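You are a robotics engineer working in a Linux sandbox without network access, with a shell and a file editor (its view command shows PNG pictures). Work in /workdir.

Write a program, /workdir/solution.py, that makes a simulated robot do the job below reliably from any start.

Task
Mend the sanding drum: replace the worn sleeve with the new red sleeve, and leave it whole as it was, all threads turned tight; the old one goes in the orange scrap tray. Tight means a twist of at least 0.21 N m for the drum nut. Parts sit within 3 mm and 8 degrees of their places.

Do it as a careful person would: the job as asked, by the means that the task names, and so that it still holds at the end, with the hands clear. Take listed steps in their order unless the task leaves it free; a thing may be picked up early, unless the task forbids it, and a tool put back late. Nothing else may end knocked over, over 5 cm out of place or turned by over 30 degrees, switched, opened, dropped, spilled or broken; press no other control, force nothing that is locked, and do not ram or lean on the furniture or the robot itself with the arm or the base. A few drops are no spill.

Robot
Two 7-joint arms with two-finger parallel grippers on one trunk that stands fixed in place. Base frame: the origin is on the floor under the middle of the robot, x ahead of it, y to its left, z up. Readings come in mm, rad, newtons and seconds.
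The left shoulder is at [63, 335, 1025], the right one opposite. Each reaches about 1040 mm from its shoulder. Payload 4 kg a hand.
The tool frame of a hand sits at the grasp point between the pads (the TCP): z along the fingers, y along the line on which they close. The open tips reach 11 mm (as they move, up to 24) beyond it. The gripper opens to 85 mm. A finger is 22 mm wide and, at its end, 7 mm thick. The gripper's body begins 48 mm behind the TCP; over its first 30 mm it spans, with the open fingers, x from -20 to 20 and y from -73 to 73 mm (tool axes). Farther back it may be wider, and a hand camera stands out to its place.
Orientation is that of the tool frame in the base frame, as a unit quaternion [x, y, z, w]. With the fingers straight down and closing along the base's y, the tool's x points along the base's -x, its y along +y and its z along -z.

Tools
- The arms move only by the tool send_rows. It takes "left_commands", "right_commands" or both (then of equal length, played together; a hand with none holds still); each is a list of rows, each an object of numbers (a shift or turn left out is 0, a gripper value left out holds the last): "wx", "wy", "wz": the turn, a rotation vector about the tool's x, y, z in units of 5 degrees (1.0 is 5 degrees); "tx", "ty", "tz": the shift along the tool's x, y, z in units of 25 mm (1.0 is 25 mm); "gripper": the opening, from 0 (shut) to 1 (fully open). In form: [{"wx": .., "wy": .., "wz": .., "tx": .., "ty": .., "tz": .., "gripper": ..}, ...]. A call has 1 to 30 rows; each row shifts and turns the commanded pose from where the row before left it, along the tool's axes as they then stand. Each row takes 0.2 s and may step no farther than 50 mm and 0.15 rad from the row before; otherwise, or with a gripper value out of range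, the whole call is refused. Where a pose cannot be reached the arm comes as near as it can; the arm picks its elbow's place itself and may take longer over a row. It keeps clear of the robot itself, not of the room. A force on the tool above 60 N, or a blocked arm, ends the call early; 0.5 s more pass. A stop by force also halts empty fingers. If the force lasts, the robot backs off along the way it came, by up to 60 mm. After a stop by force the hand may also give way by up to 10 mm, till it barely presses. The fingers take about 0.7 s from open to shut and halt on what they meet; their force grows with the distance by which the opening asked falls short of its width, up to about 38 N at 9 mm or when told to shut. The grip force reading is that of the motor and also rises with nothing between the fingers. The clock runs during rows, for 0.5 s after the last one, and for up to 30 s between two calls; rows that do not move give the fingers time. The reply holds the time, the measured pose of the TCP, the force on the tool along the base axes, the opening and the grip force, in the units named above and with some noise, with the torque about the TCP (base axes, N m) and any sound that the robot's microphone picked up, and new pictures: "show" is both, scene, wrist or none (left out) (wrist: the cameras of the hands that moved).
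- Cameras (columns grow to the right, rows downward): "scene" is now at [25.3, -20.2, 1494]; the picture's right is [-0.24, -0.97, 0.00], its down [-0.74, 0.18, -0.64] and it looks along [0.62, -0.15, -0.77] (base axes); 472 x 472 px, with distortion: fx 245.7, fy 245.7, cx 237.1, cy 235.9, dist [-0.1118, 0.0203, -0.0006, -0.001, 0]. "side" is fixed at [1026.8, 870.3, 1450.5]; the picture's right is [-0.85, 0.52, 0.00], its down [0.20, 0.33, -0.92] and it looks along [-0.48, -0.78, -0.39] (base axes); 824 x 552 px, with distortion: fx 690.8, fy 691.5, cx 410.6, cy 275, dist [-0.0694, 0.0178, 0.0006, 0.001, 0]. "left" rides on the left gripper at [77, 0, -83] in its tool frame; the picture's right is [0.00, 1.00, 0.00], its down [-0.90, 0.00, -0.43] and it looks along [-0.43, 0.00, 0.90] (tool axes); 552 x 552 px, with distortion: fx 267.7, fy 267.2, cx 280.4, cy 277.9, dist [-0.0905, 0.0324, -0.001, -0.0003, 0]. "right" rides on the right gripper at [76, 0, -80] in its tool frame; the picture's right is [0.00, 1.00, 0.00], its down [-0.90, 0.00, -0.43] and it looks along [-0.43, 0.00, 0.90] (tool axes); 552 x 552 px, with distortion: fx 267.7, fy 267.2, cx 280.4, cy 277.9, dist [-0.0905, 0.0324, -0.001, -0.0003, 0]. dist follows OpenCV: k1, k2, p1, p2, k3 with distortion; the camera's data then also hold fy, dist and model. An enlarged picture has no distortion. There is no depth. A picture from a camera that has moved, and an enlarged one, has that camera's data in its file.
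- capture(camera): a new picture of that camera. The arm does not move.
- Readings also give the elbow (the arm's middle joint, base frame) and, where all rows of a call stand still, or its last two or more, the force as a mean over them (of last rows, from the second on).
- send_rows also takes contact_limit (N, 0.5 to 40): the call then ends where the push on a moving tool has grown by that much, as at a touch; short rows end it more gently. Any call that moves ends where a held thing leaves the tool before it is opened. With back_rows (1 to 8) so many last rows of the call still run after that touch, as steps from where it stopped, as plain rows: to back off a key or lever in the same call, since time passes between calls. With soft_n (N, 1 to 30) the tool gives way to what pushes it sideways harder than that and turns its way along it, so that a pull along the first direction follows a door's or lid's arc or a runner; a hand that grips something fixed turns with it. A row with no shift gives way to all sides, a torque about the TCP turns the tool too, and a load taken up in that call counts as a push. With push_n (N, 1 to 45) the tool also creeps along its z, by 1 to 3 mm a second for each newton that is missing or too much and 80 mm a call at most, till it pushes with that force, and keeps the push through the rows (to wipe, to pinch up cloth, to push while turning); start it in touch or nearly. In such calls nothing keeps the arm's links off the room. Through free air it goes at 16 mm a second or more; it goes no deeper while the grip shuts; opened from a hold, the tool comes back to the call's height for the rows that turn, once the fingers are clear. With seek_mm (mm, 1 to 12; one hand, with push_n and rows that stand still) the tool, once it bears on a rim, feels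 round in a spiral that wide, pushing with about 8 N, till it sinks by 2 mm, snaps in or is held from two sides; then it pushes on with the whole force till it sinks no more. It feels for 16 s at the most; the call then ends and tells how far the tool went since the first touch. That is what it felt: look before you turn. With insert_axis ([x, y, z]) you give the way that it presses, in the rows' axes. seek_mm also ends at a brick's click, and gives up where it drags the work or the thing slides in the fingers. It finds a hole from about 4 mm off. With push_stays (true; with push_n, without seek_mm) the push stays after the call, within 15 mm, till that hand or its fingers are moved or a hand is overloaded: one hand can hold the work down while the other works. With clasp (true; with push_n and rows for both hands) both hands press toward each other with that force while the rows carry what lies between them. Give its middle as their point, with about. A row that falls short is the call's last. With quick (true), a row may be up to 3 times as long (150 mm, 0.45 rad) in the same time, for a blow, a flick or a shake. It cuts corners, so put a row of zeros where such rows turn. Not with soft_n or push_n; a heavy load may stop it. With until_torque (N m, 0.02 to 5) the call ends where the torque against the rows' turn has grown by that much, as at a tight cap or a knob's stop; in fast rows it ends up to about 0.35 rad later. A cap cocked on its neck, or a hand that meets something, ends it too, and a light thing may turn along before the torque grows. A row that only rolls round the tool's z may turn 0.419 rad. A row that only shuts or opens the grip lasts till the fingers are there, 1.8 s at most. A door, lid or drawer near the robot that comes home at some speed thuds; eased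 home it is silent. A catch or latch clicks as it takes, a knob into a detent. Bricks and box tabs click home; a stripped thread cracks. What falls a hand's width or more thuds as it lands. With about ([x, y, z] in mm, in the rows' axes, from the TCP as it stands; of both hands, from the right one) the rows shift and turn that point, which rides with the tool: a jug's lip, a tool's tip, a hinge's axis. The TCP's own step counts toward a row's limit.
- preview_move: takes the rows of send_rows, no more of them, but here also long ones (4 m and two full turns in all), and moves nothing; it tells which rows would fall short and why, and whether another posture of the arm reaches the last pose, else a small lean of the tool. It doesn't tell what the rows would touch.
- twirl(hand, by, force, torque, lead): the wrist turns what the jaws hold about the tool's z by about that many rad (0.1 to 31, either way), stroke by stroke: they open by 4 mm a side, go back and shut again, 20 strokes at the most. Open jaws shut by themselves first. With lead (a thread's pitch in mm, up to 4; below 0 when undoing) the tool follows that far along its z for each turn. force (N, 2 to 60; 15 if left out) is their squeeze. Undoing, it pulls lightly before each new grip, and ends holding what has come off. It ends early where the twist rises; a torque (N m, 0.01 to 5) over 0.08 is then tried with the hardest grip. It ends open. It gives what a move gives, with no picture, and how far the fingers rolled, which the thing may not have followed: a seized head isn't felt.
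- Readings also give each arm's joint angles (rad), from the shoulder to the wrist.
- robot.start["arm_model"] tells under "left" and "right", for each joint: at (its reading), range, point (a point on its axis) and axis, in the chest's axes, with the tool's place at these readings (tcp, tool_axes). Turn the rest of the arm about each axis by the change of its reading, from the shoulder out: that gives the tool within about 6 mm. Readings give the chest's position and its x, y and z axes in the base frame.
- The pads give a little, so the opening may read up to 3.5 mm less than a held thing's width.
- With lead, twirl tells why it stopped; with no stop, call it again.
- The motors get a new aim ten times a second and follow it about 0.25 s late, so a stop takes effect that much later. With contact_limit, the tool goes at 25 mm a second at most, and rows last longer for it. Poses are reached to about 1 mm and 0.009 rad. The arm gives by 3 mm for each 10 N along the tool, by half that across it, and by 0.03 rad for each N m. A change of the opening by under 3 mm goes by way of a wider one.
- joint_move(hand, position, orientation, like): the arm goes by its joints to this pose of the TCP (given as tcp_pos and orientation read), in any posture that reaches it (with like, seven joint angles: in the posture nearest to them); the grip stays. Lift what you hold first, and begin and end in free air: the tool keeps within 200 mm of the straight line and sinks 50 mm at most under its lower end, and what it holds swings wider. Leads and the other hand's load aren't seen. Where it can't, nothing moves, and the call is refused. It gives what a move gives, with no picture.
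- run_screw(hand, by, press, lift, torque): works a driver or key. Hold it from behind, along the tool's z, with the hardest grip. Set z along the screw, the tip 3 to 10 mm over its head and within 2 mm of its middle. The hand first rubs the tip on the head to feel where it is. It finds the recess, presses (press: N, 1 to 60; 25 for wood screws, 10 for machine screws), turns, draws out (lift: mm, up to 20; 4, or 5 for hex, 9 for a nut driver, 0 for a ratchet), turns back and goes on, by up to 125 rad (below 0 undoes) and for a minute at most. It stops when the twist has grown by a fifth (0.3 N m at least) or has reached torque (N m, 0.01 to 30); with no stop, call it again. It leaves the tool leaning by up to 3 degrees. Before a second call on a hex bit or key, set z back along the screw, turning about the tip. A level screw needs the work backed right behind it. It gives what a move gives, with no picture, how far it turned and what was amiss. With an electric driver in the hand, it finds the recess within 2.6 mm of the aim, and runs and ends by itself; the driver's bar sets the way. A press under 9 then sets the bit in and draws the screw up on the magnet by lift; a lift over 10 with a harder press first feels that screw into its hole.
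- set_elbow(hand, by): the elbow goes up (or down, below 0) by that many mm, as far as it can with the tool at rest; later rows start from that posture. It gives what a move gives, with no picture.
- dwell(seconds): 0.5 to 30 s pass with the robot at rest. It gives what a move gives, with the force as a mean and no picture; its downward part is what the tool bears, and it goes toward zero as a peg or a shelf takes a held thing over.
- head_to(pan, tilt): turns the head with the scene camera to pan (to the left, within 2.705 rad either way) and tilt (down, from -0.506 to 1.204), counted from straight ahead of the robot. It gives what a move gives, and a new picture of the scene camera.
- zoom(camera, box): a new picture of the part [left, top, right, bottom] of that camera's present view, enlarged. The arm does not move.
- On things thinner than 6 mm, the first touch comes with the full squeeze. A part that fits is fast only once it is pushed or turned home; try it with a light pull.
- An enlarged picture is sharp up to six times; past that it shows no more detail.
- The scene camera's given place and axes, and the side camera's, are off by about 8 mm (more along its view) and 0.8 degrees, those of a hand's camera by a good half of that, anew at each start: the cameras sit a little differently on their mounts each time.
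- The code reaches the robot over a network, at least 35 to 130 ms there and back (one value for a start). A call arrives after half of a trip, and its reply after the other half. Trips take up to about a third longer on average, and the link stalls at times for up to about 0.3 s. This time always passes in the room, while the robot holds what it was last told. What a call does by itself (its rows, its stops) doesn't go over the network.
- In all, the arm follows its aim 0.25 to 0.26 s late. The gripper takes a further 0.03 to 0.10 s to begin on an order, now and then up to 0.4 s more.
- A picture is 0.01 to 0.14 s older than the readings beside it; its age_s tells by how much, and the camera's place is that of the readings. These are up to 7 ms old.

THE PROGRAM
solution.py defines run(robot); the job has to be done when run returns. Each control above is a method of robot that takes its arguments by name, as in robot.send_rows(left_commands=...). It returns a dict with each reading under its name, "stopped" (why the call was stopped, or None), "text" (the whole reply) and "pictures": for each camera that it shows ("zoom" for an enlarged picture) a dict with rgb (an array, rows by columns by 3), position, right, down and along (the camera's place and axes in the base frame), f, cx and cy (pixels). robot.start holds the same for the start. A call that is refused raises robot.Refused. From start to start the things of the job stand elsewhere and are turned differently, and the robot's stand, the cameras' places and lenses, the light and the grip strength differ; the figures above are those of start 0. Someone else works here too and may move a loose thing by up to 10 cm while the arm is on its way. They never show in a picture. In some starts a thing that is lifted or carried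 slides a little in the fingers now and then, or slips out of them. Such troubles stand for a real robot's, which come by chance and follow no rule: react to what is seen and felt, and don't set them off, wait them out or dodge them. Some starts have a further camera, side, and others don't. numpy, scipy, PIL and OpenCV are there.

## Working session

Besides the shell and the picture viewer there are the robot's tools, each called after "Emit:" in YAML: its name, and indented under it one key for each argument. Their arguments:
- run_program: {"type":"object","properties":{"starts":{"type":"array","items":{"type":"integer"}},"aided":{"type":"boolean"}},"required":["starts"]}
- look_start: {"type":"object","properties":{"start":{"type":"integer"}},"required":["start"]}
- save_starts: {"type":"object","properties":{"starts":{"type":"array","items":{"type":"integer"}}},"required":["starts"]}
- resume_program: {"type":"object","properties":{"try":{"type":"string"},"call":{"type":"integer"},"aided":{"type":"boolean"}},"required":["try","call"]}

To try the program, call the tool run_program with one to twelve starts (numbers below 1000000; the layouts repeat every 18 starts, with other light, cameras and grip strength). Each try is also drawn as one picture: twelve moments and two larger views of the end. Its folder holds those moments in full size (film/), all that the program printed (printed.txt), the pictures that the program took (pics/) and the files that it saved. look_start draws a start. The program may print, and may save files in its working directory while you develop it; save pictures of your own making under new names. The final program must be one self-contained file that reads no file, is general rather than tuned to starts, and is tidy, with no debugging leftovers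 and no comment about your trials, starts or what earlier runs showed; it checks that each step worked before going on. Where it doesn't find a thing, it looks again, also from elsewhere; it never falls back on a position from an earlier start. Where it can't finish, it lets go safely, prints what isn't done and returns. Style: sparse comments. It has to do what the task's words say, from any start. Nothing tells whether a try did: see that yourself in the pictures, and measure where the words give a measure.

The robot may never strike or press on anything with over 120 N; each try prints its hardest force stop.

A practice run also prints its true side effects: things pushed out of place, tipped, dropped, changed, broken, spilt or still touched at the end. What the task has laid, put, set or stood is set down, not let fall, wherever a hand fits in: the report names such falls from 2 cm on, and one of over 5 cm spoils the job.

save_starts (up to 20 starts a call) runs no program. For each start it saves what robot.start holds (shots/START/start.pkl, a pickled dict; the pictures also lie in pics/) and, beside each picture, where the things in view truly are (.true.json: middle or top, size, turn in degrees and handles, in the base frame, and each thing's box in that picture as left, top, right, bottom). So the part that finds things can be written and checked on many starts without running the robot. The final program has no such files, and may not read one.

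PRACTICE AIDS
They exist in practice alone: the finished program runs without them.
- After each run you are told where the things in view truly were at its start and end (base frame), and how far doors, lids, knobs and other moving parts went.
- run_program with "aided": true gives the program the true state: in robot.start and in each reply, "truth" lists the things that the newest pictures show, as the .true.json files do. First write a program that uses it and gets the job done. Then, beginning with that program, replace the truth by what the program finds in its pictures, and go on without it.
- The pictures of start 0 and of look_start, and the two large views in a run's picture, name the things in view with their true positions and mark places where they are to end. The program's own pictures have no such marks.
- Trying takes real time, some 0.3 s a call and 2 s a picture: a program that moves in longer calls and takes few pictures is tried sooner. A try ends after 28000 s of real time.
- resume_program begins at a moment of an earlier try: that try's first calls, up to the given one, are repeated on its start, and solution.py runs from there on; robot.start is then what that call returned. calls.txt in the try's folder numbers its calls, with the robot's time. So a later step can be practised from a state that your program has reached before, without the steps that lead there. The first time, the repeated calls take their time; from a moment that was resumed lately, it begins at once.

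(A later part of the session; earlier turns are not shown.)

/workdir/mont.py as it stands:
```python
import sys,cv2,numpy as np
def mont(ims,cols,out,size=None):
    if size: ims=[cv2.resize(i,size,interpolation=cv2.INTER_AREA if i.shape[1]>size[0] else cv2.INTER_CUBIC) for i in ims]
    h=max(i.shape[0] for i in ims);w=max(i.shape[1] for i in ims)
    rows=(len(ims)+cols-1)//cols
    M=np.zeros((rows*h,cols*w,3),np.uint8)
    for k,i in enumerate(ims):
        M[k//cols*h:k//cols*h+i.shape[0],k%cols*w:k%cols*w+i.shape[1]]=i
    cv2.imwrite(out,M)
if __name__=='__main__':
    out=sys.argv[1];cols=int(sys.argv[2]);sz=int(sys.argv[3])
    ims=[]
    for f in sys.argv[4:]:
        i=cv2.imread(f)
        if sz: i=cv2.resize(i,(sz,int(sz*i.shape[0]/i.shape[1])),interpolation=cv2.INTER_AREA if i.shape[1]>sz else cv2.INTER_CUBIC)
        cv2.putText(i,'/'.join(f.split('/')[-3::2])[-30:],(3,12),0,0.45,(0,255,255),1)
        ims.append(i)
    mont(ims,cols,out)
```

View /workdir/v/scenes.png

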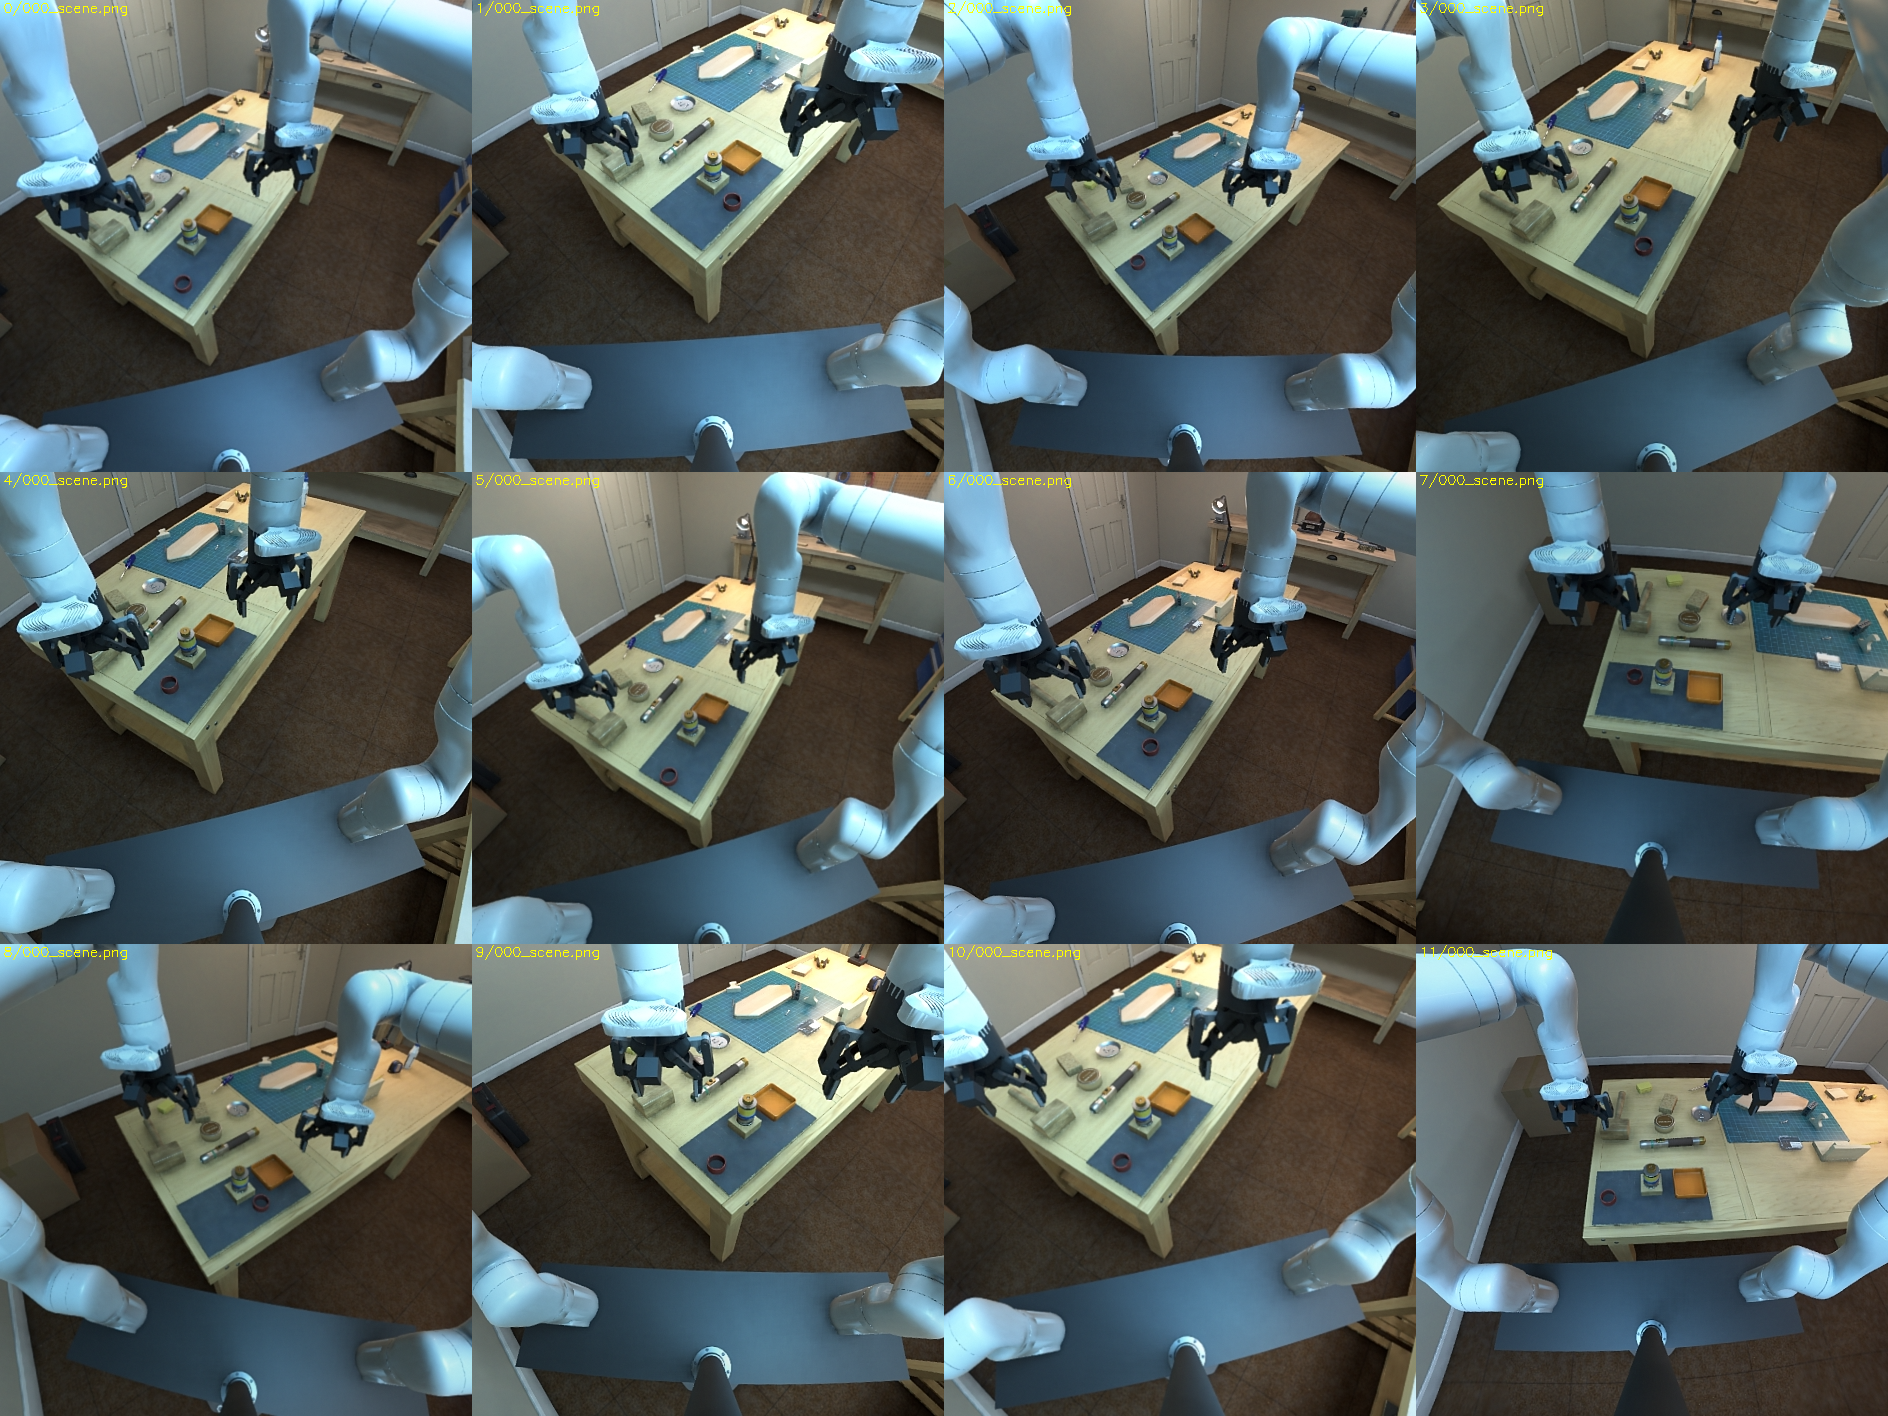

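View /workdir/v/lefts.png

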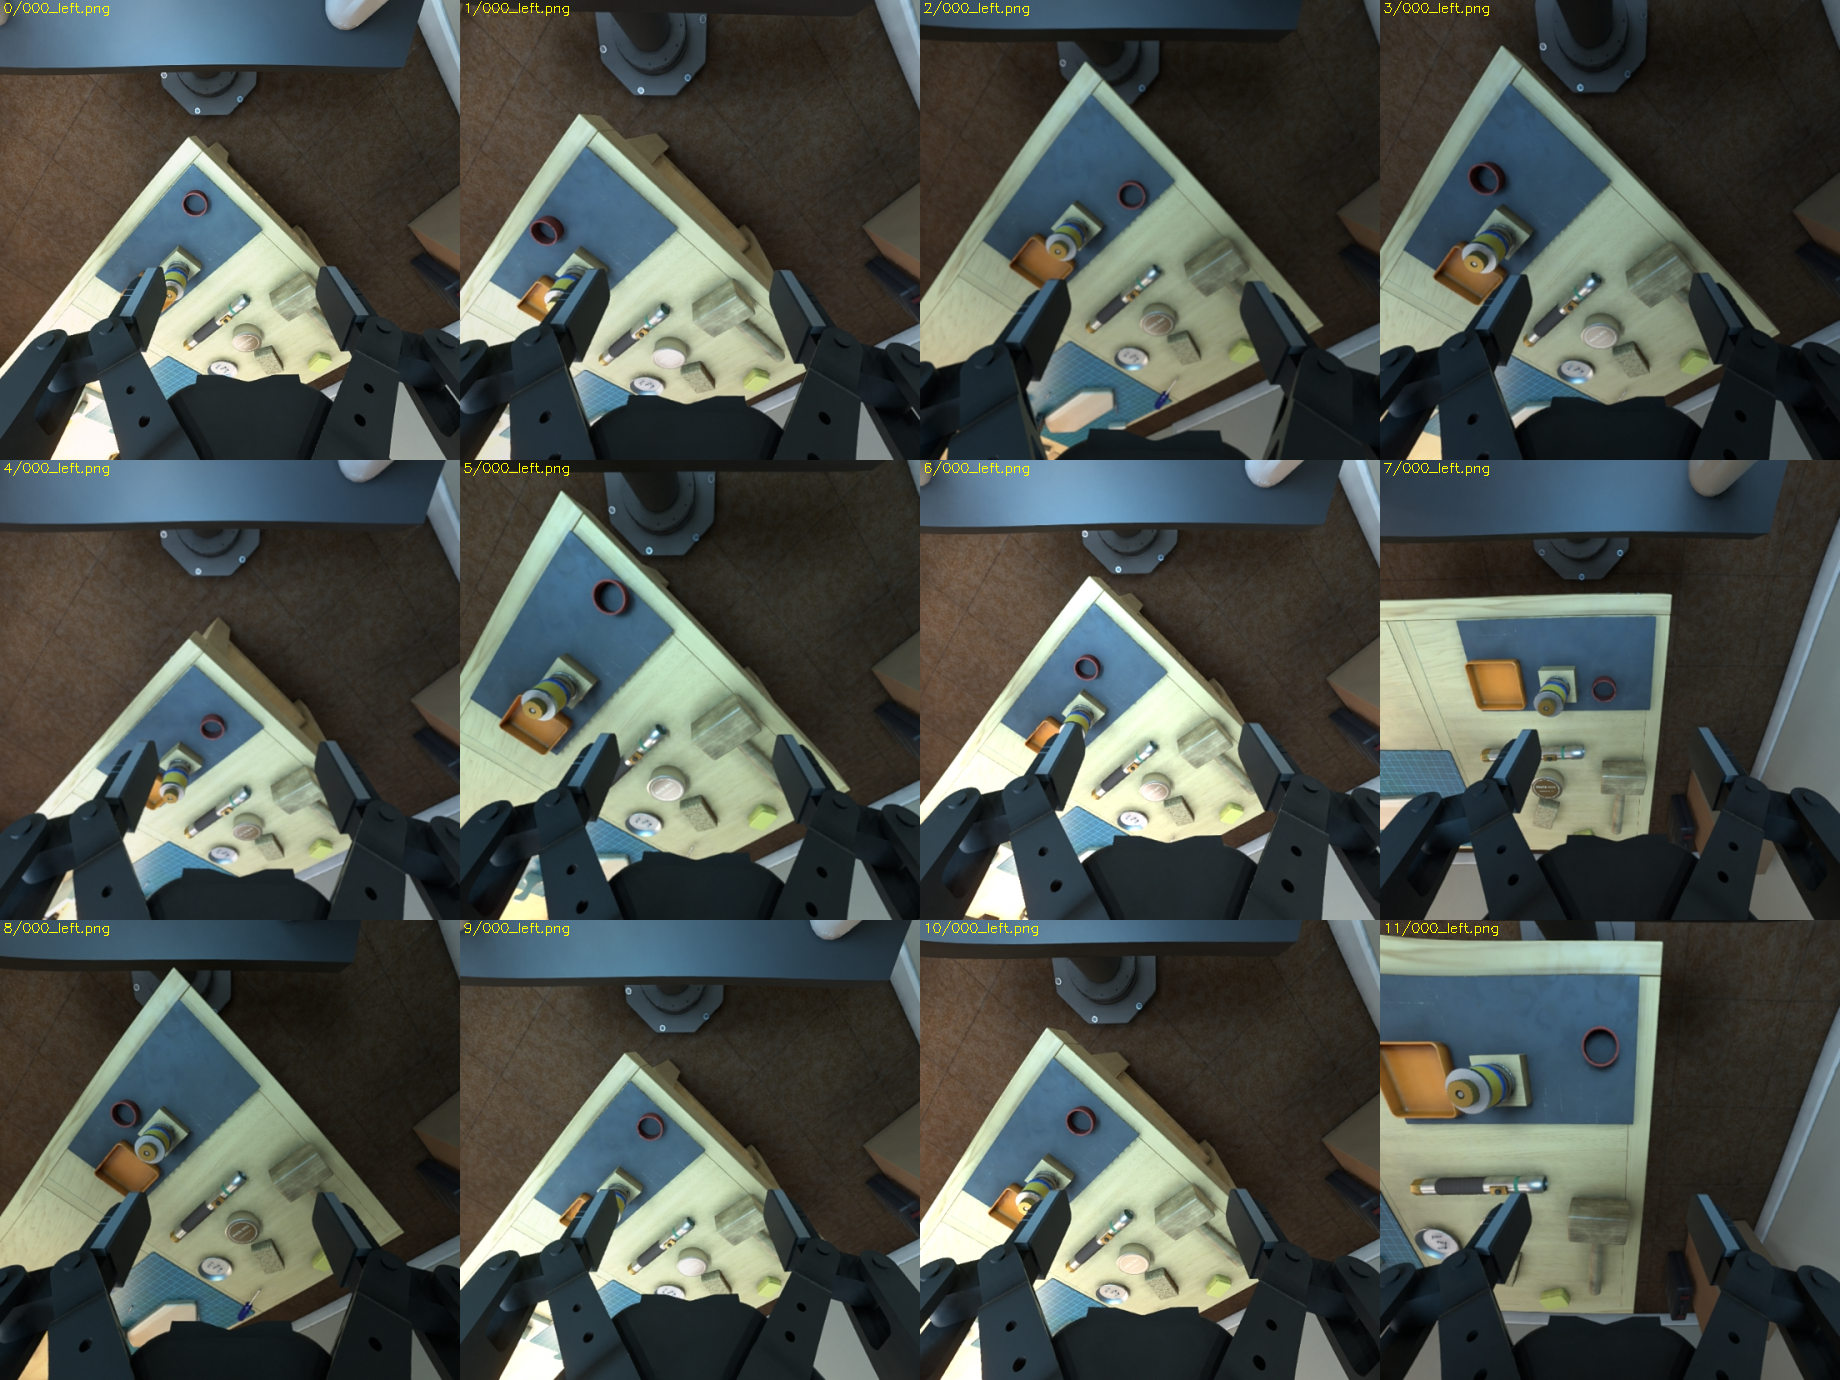

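View /workdir/v/a.png

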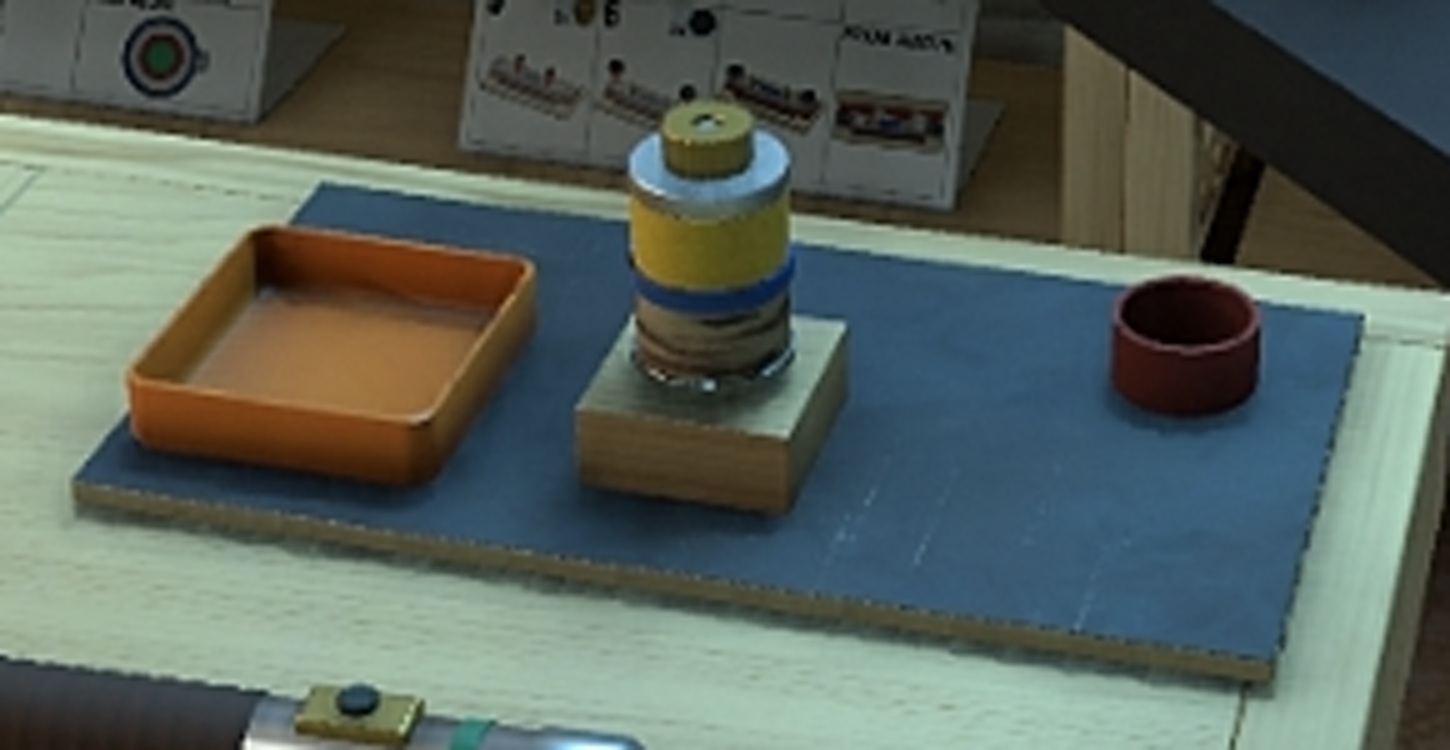

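```bash
cd /workdir; python3 - <<'E'
import pickle,numpy as np
from scipy.spatial.transform import Rotation as R
for s in range(18):
    st=pickle.load(open(f'shots/{s}/start.pkl','rb'))
    o=[]
    for h in ('left','right'):
        p=st['pictures'][h];Rt=R.from_quat(st[h+'_orientation']).as_matrix()
        o.append((np.round(Rt.T@(p['position']-st[h+'_tcp_pos']),1),np.round(Rt.T@p['along'],3),p['f'],p['rgb'].shape[:2]))
    print(s,*o[0],'|',*o[1][:3],st['pictures']['scene']['f'],st['pictures']['scene']['rgb'].shape,st['pictures']['scene']['position'])
E
cat > lib0.py <<'E'
import numpy as np, pickle, cv2
from scipy.spatial.transform import Rotation as Rot
def down(yaw):
    return Rot.from_euler('z',yaw).as_matrix()@np.diag([-1.,1,-1])
class Arm:
    def __init__(s,robot,hand):
        s.r=robot;s.h=hand;s.last=robot.start;s.n=0;s.log=[]
    def pos(s): return np.array(s.last[s.h+'_tcp_pos'],float)
    def rot(s): return Rot.from_quat(s.last[s.h+'_orientation']).as_matrix()
    def call(s,name,quiet=False,**k):
        s.last=getattr(s.r,name)(**k)
        l=s.last;h=s.h
        if not quiet:
            print(name,'t',l['time_s'],l[h+'_tcp_pos'],np.round(Rot.from_matrix(s.rot()@down(0).T).as_rotvec(degrees=True),2),'F',l[h+'_ft_force'],'M',l[h+'_moment'],'w',l[h+'_width'],l[h+'_grip_force'],'q7',l[h+'_joint angles'][6],'stop',l['stopped'])
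            extra=[x for x in l['text'].split('\n') if not x.startswith(('time_s','left_','right_','chest','head'))]
            if extra: print('   ',extra)
        return l
    def rows(s,rows,**k):
        return s.call('send_rows',**{s.h+'_commands':rows},**k)
    def plan(s,p,R=None,step=30,turn=0.13,grip=None):
        p0,R0=s.pos(),s.rot()
        if R is None:R=R0
        rv=Rot.from_matrix(R0.T@R).as_rotvec();d=np.array(p)-p0
        n=int(max(1,np.ceil(np.linalg.norm(d)/step),np.ceil(np.linalg.norm(rv)/turn)))
        out=[]
        for i in range(n):
            Ri=R0@Rot.from_rotvec(rv*i/n).as_matrix()
            t=Ri.T@d/n/25;w=np.degrees(rv/n)/5
            r=dict(tx=t[0],ty=t[1],tz=t[2],wx=w[0],wy=w[1],wz=w[2])
            if grip is not None:r['gripper']=grip
            out.append({a:float(b) for a,b in r.items()})
        return out
    def go(s,p,R=None,step=30,grip=None,**k):
        rows=s.plan(p,R,step,grip=grip)
        for i in range(0,len(rows),30): l=s.rows(rows[i:i+30],**k)
        return l
    def grip(s,g,**k): return s.rows([dict(gripper=g)],**k)
    def snap(s,tag,box=None,cam=None):
        cam=cam or s.h
        l=s.call('zoom',quiet=True,camera=cam,box=box) if box else s.call('capture',quiet=True,camera=cam)
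        p=l['pictures']['zoom' if box else cam]
        pickle.dump(dict(pic=p,pos=s.pos(),rot=s.rot(),width=l[s.h+'_width'],truth=l.get('truth')),open(f'{tag}.pkl','wb'))
        return p
def truth(l):
    t=l['truth']
    if isinstance(t,dict): t=t.get('things',t)
    return {x['name']:x for x in t}
E
cat > solution.py <<'E'
exec(open('/workdir/lib0.py').read())
def run(robot):
    print(robot.start['truth'])
    T=truth(robot.start)
    c=np.array(T['drum nut']['centre'])
    a=Arm(robot,'right');b=Arm(robot,'left')
    b.go([300,330,1180])
    a.last=b.last
    a.go([c[0],c[1],1020],down(0))
    a.go([c[0],c[1],1020],down(0))
    a.snap('a')
    p=a.snap('b',[180,120,380,320]);print({k:(v.shape if k=='rgb' else v) for k,v in p.items()})
    a.go([c[0],c[1],960],down(0))
    a.snap('c')
    a.snap('d',[180,160,380,360])
    a.go([c[0],c[1],943],down(0))
    a.grip(0.2)
    a.call('dwell',seconds=1)
    a.snap('e')
    a.call('twirl',hand='right',by=-31,force=30,torque=1.0,lead=-1.5)
    a.snap('f')
E
```

```text
0 [ 76.5   0.7 -82.1] [-0.432 -0.     0.902] 267.7 (552, 552) | [ 76.2   0.  -80.8] [-0.432  0.     0.902] 267.7 245.7 (472, 472, 3) [  25.3  -20.2 1494. ]
1 [ 76.1   0.1 -82.2] [-0.43  -0.     0.903] 267.7 (552, 552) | [ 77.1   0.7 -83.7] [-0.429  0.     0.903] 267.7 282.8 (472, 472, 3) [  18.7   -5.  1483.2]
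2 [ 77.6   0.4 -81.9] [-0.431 -0.     0.902] 267.7 (552, 552) | [ 77.   -0.8 -83.6] [-0.431  0.     0.902] 267.7 225.5 (472, 472, 3) [  25.9    1.6 1491.5]
3 [ 77.3   0.5 -81.9] [-0.43  -0.     0.903] 267.7 (552, 552) | [ 77.1  -0.4 -83.5] [-0.43  -0.     0.903] 267.7 278.2 (472, 472, 3) [  19.5  -23.6 1488.1]
4 [ 77.1   0.2 -82.4] [-0.43  -0.     0.903] 267.7 (552, 552) | [ 77.4  -0.1 -83.4] [-0.43  -0.001  0.903] 267.7 278.7 (472, 472, 3) [  16.9  -17.6 1483.4]
5 [ 77.1  -0.7 -81.5] [-0.43  -0.002  0.903] 267.7 (552, 552) | [ 76.   -0.3 -83.5] [-0.43  -0.002  0.903] 267.7 236.3 (472, 472, 3) [  27.2  -22.6 1497.3]
6 [ 77.5   0.4 -82.1] [-0.43  -0.     0.903] 267.7 (552, 552) | [ 77.1  -0.5 -83.7] [-0.43  -0.001  0.903] 267.7 244.5 (472, 472, 3) [  25.7  -18.6 1494. ]
7 [ 76.5  -0.5 -82.3] [-0.43  -0.001  0.903] 267.7 (552, 552) | [ 76.5   0.3 -83.2] [-0.43  -0.001  0.903] 267.7 239.6 (472, 472, 3) [  13.2    8.3 1478.3]
8 [ 77.3  -0.6 -82.1] [-0.431 -0.     0.902] 267.7 (552, 552) | [ 76.4  -0.4 -83.7] [-0.432 -0.     0.902] 267.7 248.8 (472, 472, 3) [  23.5   15.5 1490.2]
9 [ 77.2   0.5 -81.9] [-0.429  0.001  0.903] 267.7 (552, 552) | [ 77.3  -0.7 -83.6] [-0.429  0.001  0.903] 267.7 278.7 (472, 472, 3) [  17.1    2.2 1481.5]
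10 [ 77.4   0.2 -82.1] [-0.43   0.001  0.903] 267.7 (552, 552) | [ 76.7  -0.6 -83.7] [-0.43   0.002  0.903] 267.7 268.5 (472, 472, 3) [  13.1  -15.  1479.1]
11 [ 76.4  -0.1 -82.4] [-0.43   0.001  0.903] 267.7 (552, 552) | [ 76.6   0.1 -83.4] [-0.429  0.003  0.903] 267.7 217.9 (472, 472, 3) [  16.9   -3.7 1481.5]
12 [ 76.5   0.2 -82.3] [-0.43  -0.001  0.903] 267.7 (552, 552) | [ 77.2   0.6 -83.2] [-0.43  -0.001  0.903] 267.7 215.1 (472, 472, 3) [  29.    -2.8 1495.9]
13 [ 77.4  -0.5 -82.2] [-0.43   0.001  0.903] 267.7 (552, 552) | [ 75.9  -0.2 -83.4] [-0.43   0.001  0.903] 267.7 234.4 (472, 472, 3) [  21.4    2.3 1486. ]
14 [ 77.8  -0.1 -82. ] [-0.429 -0.002  0.903] 267.7 (552, 552) | [ 76.9  -0.8 -83.5] [-0.429 -0.001  0.903] 267.7 254.2 (472, 472, 3) [  22.9   -2.6 1487.8]
15 [ 76.6  -0.5 -82.3] [-0.43   0.     0.903] 267.7 (552, 552) | [ 76.2   0.1 -83.6] [-0.429  0.001  0.903] 267.7 245.2 (472, 472, 3) [  16.9  -21.1 1484.4]
16 [ 77.3  -0.  -82.4] [-0.43  -0.001  0.903] 267.7 (552, 552) | [ 76.6  -0.6 -83.2] [-0.431 -0.     0.902] 267.7 251.1 (472, 472, 3) [  28.6  -10.8 1496.1]
17 [ 76.   -0.2 -81.9] [-0.432 -0.     0.902] 267.7 (552, 552) | [ 76.7   0.7 -83.6] [-0.431 -0.     0.902] 267.7 271.5 (472, 472, 3) [  31.6   -6.6 1500.1]
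```

Emit:
run_program:
  starts: [0]
  aided: true

```text
start 0: the program crashed; ended at 6 s after 4 calls; force stops 0; side effects: none; picture: runs/002_start0/film.png
truly, at the start (base frame, mm): new red sleeve middle [426.0, 37.0, 823.0], turned -143.0 degrees; blue parting ring middle [583.0, -11.0, 879.0], turned 135.0 degrees; yellow sleeve middle [583.0, -11.0, 896.0], turned 135.0 degrees; pressure plate middle [583.0, -11.0, 913.0], turned 135.0 degrees; drum nut middle [583.0, -11.0, 924.0], turned 135.0 degrees; worn sleeve middle [583.0, -11.0, 862.0], turned 135.0 degrees; scrap top [679.0, -106.0, 814.0], turned 135.0 degrees; drum arbor middle [583.0, -11.0, 870.0], turned 135.0 degrees; drum repair board middle [562.0, -32.0, 819.0], turned 135.0 degrees
truly, at the end (base frame, mm): new red sleeve middle [426.0, 37.0, 823.0], turned -143.0 degrees; blue parting ring middle [583.0, -11.0, 879.0], turned 135.0 degrees; yellow sleeve middle [583.0, -11.0, 896.0], turned 135.0 degrees; pressure plate middle [583.0, -11.0, 913.0], turned 135.0 degrees; drum nut middle [583.0, -11.0, 924.0], turned 135.0 degrees; worn sleeve middle [583.0, -11.0, 862.0], turned 135.0 degrees; scrap top [679.0, -106.0, 814.0], turned 135.0 degrees; drum arbor middle [583.0, -11.0, 870.0], turned 135.0 degrees; drum repair board middle [562.0, -32.0, 819.0], turned 135.0 degrees; orange scrap tray middle [679.0, -106.0, 824.0], turned 135.0 degrees; hilt button middle [754.0, 96.0, 839.0], slid to -0.0 (shut 0.0, open 2.0); prop hilt middle [792.0, 62.0, 818.0], turned 138.0 degrees; paste wax tin lid middle [849.0, 156.0, 830.0], turned 135.0 degrees; paste wax tin middle [849.0, 156.0, 816.0], turned 135.0 degrees; wooden mallet middle [764.0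, 354.0, 829.0], turned -139.0 degrees
truly, parts that move: hilt button slides from 0 (shut) to 2 (open) mm: -0 at the start, -0 to -0 on the way, -0 at the end
[{'name': 'new red sleeve', 'centre': [426.0, 37.0, 823.0], 'size': [51.0, 51.0, 26.0], 'yaw': -143.0, 'tilt': 0, 'foot_top_z': [810.0, 836.0]}, {'name': 'blue parting ring', 'centre': [583.0, -11.0, 879.0], 'size': [54.0, 54.0, 8.0], 'yaw': 135.0, 'tilt': 0, 'foot_top_z': [875.0, 883.0]}, {'name': 'yellow sleeve', 'centre': [583.0, -11.0, 896.0], 'size': [51.0, 51.0, 26.0], 'yaw': 135.0, 'tilt': 0, 'foot_top_z': [883.0, 909.0]}, {'name': 'pressure plate', 'centre': [583.0, -11.0, 913.0], 'size': [52.0, 52.0, 8.0], 'yaw': 135.0, 'tilt': 0, 'foot_top_z': [909.0, 917.0]}, {'name': 'drum nut', 'centre': [583.0, -11.0, 924.0], 'size': [30.0, 30.0, 14.0], 'yaw': 135.0, 'tilt': 0, 'foot_top_z': [917.0, 931.0]}, {'name': 'worn sleeve', 'centre': [583.0, -11.0, 862.0], 'size': [51.0, 51.0, 26.0], 'yaw': 135.0, 'tilt': 0, 'foot_top_z': [849.0, 875.0]}, {'name': 'scrap', 'top': [679.0, -106.0, 814.0], 'size': [104.0, 104.0], 'yaw': 135.0}, {'name': 'drum arbor', 'centre': [583.0, -11.0, 870.0], 'size': [54.0, 54.0, 119.0], 'yaw': 135.0, 'tilt': 0, 'foot_top_z': [810.0, 929.0]}, {'name': 'drum repair board', 'centre': [562.0, -32.0, 819.0], 'size': [400.0, 210.0, 41.0], 'yaw': 135.0, 'tilt': 0, 'foot_top_z': [799.0, 840.0]}]
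send_rows t 2.5 [299.2, 330.7, 1179.9] [-0.11  0.    0.  ] F [0.7, 0.2, 0.8] M [0.05, 0.02, 0.01] w 85.2 0.0 q7 3.06 stop None
    ["left joints allow a turn about the tool's z of: [0.0, -6.283]"]
send_rows t 5.3 [581.7, -12.1, 1020.5] [-0.11  0.23  0.  ] F [1.0, 0.2, 0.1] M [-0.02, 0.0, 0.02] w 85.0 0.2 q7 2.381 stop None
    ["right joints allow a turn about the tool's z of: [5.934, -0.698]"]
send_rows t 6.1 [583.1, -10.4, 1020.2] [0. 0. 0.] F [0.6, 0.1, 0.6] M [-0.03, 0.03, -0.02] w 85.0 0.1 q7 2.381 stop None
    ["right joints allow a turn about the tool's z of: [5.76, -0.698]"]
Traceback (most recent call last):
  File "solution.py", line 11, in run
    a.snap('a')
    ~~~~~~^^^^^
  File "<string>", line 42, in snap
  File "<string>", line 8, in pos
KeyError: 'right_tcp_pos'
```

```bash
cd /workdir; python3 - <<'E'
s=open('lib0.py').read()
s=s.replace("""        s.last=getattr(s.r,name)(**k)
        l=s.last;h=s.h
""","""        l=getattr(s.r,name)(**k);h=s.h
        if h+'_tcp_pos' in l: s.last=l
        else: print(name,list(l),l['text'])
""").replace("width=l[s.h+'_width']","width=s.last[s.h+'_width']")
open('lib0.py','w').write(s)
E
ls -R runs/002_start0; cat runs/002_start0/calls.txt
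```

```text
runs/002_start0:
calls.txt
film
film.png
pics
printed.txt
solution.py

runs/002_start0/film:
00_0s.png
01_0s.png
02_0s.png
03_5s.png
04_5s.png
05_5s.png
06_5s.png
07_5s.png
08_5s.png
09_6s.png
10_6s.png
11_6s.png

runs/002_start0/pics:
000_left.json
000_left.png
000_right.json
000_right.png
000_scene.json
000_scene.png
000_side.json
000_side.png
005_right.json
005_right.png
1 2.5 s send_rows
2 5.3 s send_rows
3 6.1 s send_rows
4 6.2 s capture
```

Emit:
run_program:
  starts: [0]
  aided: true

```text
start 0: the program ran to its end; ended at 83 s after 14 calls; force stops 0; side effects: none; picture: runs/003_start0/film.png
truly, at the start (base frame, mm): new red sleeve middle [426.0, 37.0, 823.0], turned -143.0 degrees; blue parting ring middle [583.0, -11.0, 879.0], turned 135.0 degrees; yellow sleeve middle [583.0, -11.0, 896.0], turned 135.0 degrees; pressure plate middle [583.0, -11.0, 913.0], turned 135.0 degrees; drum nut middle [583.0, -11.0, 924.0], turned 135.0 degrees; worn sleeve middle [583.0, -11.0, 862.0], turned 135.0 degrees; scrap top [679.0, -106.0, 814.0], turned 135.0 degrees; drum arbor middle [583.0, -11.0, 870.0], turned 135.0 degrees; drum repair board middle [562.0, -32.0, 819.0], turned 135.0 degrees
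truly, at the end (base frame, mm): new red sleeve middle [426.0, 37.0, 823.0], turned -143.0 degrees; blue parting ring middle [583.0, -11.0, 879.0], turned 140.0 degrees; yellow sleeve middle [583.0, -11.0, 896.0], turned 140.0 degrees; pressure plate middle [583.0, -10.0, 913.0], turned 141.0 degrees; drum nut middle [583.0, -11.0, 926.0], turned 159.0 degrees; worn sleeve middle [583.0, -11.0, 862.0], turned 140.0 degrees; scrap top [679.0, -106.0, 814.0], turned 135.0 degrees; drum arbor middle [583.0, -11.0, 870.0], turned 140.0 degrees; drum repair board middle [562.0, -32.0, 819.0], turned 135.0 degrees; orange scrap tray middle [679.0, -106.0, 824.0], turned 135.0 degrees; hilt button middle [754.0, 96.0, 839.0], slid to -0.0 (shut 0.0, open 2.0); prop hilt middle [792.0, 62.0, 818.0], turned 138.0 degrees; paste wax tin lid middle [849.0, 156.0, 830.0], turned 135.0 degrees; paste wax tin middle [849.0, 156.0, 816.0], turned 135.0 degrees; wooden mallet middle [764.0, 354.0, 829.0], turned -139.0 degrees
truly, parts that move: hilt button slides from 0 (shut) to 2 (open) mm: -0 at the start, -0 to -0 on the way, -0 at the end
 135.0, 'tilt': 0, 'foot_top_z': [810.0, 929.0]}, {'name': 'drum repair board', 'centre': [562.0, -32.0, 819.0], 'size': [400.0, 210.0, 41.0], 'yaw': 135.0, 'tilt': 0, 'foot_top_z': [799.0, 840.0]}]
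send_rows t 2.5 [299.5, 330.6, 1180.0] [-0.11  0.    0.  ] F [0.8, 0.2, 0.7] M [0.05, 0.03, 0.01] w 85.2 0.0 q7 3.061 stop None
    ["left joints allow a turn about the tool's z of: [0.0, -6.283]"]
send_rows t 5.3 [581.8, -11.9, 1019.9] [-0.11  0.11  0.  ] F [0.6, 0.4, 0.3] M [0.0, 0.03, -0.01] w 85.0 0.2 q7 2.381 stop None
    ["right joints allow a turn about the tool's z of: [5.934, -0.698]"]
send_rows t 6.1 [583.2, -11.3, 1020.7] [0. 0. 0.] F [-1.0, 0.0, -0.1] M [0.01, -0.04, 0.0] w 85.0 0.0 q7 2.382 stop None
    ["right joints allow a turn about the tool's z of: [5.76, -0.698]"]
capture ['stopped', 'text', 'taken', 'truth', 'pictures'] taken
zoom ['stopped', 'text', '2.66 times; it has an f, cx and cy of its own', 'truth', 'pictures'] 2.66 times; it has an f, cx and cy of its own
{'position': array([ 507.1,  -11.2, 1101.5]), 'right': array([-4.e-04,  1.e+00,  4.e-04]), 'down': array([9.018e-01, 2.000e-04, 4.322e-01]), 'along': array([ 4.322e-01,  5.000e-04, -9.018e-01]), 'f': 711.3, 'cx': 276.9, 'cy': 437.2, 'age_s': 0.019, 'rgb': (552, 552, 3)}
send_rows t 7.5 [584.2, -11.5, 959.6] [-0.11  0.    0.  ] F [0.5, 0.9, 0.2] M [-0.02, 0.01, -0.02] w 85.0 0.2 q7 2.344 stop None
    ["right joints allow a turn about the tool's z of: [5.934, -0.873]"]
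capture ['stopped', 'text', 'taken', 'truth', 'pictures'] taken
zoom ['stopped', 'text', '2.69 times; it has an f, cx and cy of its own', 'truth', 'pictures'] 2.69 times; it has an f, cx and cy of its own
send_rows t 8.5 [582.8, -9.8, 943.8] [ 0.   -0.11  0.  ] F [0.3, -0.3, 0.4] M [0.0, -0.01, -0.01] w 85.0 0.0 q7 2.33 stop None
    ["right joints allow a turn about the tool's z of: [5.934, -0.873]"]
send_rows t 9.9 [582.1, -9.4, 943.8] [ 0.34 -0.11  0.  ] F [0.7, 0.4, -0.5] M [-0.03, -0.05, 0.01] w 30.1 37.8 q7 2.33 stop None
    ["right joints allow a turn about the tool's z of: [5.934, -0.873]"]
dwell t 11.4 [582.2, -9.4, 943.8] [ 0.34 -0.11  0.  ] F [0.4, 0.6, -0.3] M [-0.02, -0.01, 0.0] w 30.1 37.1 q7 2.33 stop None
capture ['stopped', 'text', 'taken', 'truth', 'pictures'] taken
twirl t 83.0 [582.1, -10.0, 946.1] [-0.46 -0.35 29.55] F [-0.1, 0.3, -0.8] M [0.0, -0.05, 0.03] w 44.4 0.0 q7 2.813 stop None
    ['fingers rolled: -13.09', 'strokes: 5']
capture ['stopped', 'text', 'taken', 'truth', 'pictures'] taken
```

```bash
cd /workdir; ls runs/003_start0 runs/003_start0/pics; python3 mont.py v/a.png 3 600 $(ls runs/003_start0/pics/*.png | grep -v 000_)
```

```text
runs/003_start0:
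a.pkl
b.pkl
c.pkl
calls.txt
d.pkl
e.pkl
f.pkl
film
film.png
pics
printed.txt
solution.py

runs/003_start0/pics:
000_left.json
000_left.png
000_right.json
000_right.png
000_scene.json
000_scene.png
000_side.json
000_side.png
005_right.json
005_right.png
006_zoom.json
006_zoom.png
008_right.json
008_right.png
009_zoom.json
009_zoom.png
014_right.json
014_right.png
017_right.json
017_right.png
```

View /workdir/v/a.png

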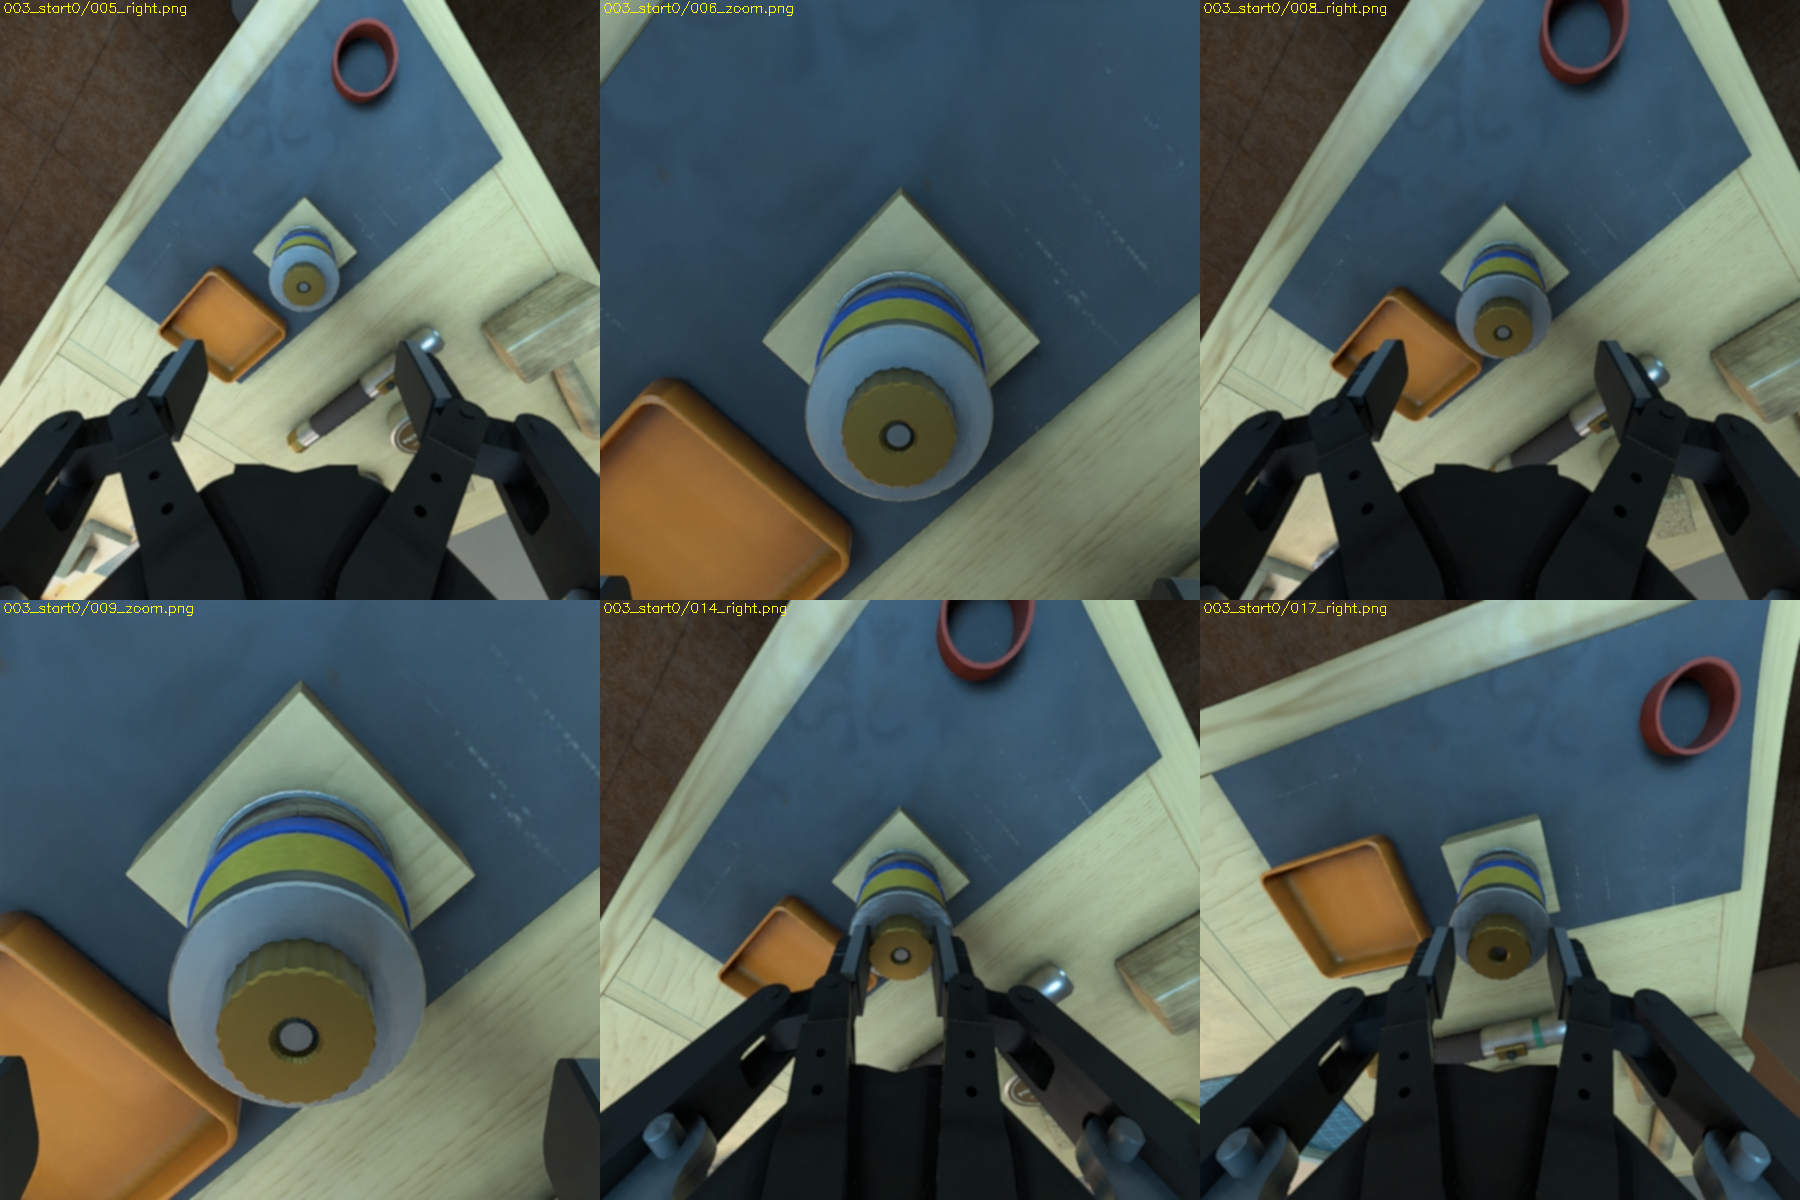

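View /workdir/runs/003_start0/film.png

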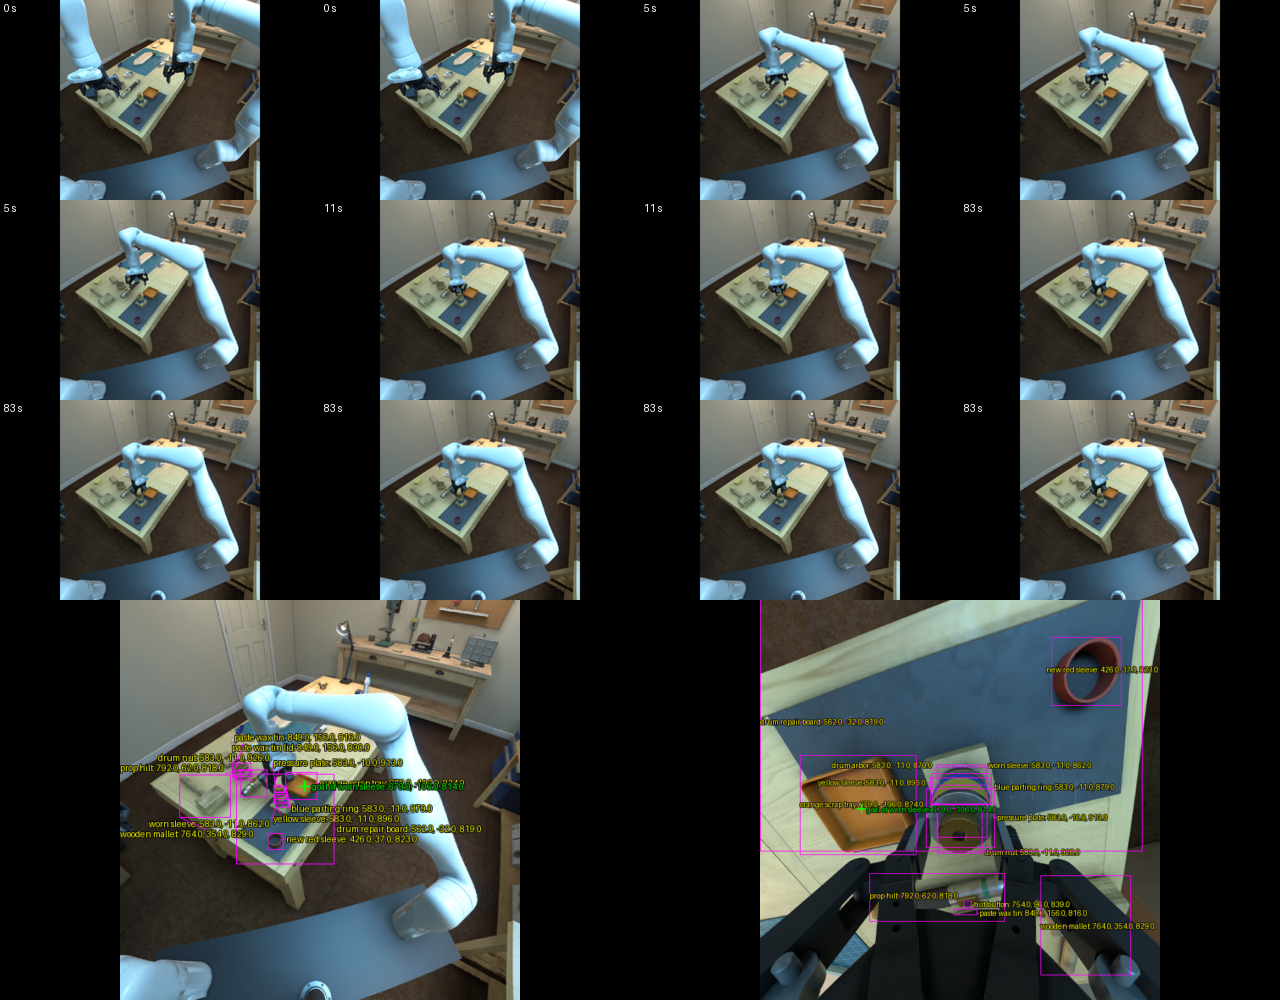

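```bash
cd /workdir; cat runs/003_start0/calls.txt; cat > solution.py <<'E'
exec(open('/workdir/lib0.py').read())
def show(l,names=('drum nut','drum arbor')):
    try:
        T=truth(l)
        for n in names:
            if n in T: print('    ',n,T[n]['centre'],T[n]['yaw'],T[n]['tilt'])
    except Exception as e: print('notruth',e)
def run(robot):
    a=Arm(robot,'right')
    a.call('dwell',seconds=0.5)
    for i in range(5):
        l=a.call('twirl',hand='right',by=-31,force=20,lead=-1.25)
        show(robot.capture(camera='right'))
        if l['right_grip_force']>3: break
    a.snap('a')
    p=a.pos()
    a.go(p+[0,0,30],step=5)
    a.snap('b')
    a.snap('c',[200,220,360,380])
E
```

```text
1 2.5 s send_rows
2 5.3 s send_rows
3 6.1 s send_rows
4 6.2 s capture
5 6.3 s zoom
6 7.5 s send_rows
7 7.6 s capture
8 7.7 s zoom
9 8.5 s send_rows
10 9.9 s send_rows
11 11.4 s dwell
12 11.5 s capture
13 83.0 s twirl
14 83.1 s capture
```

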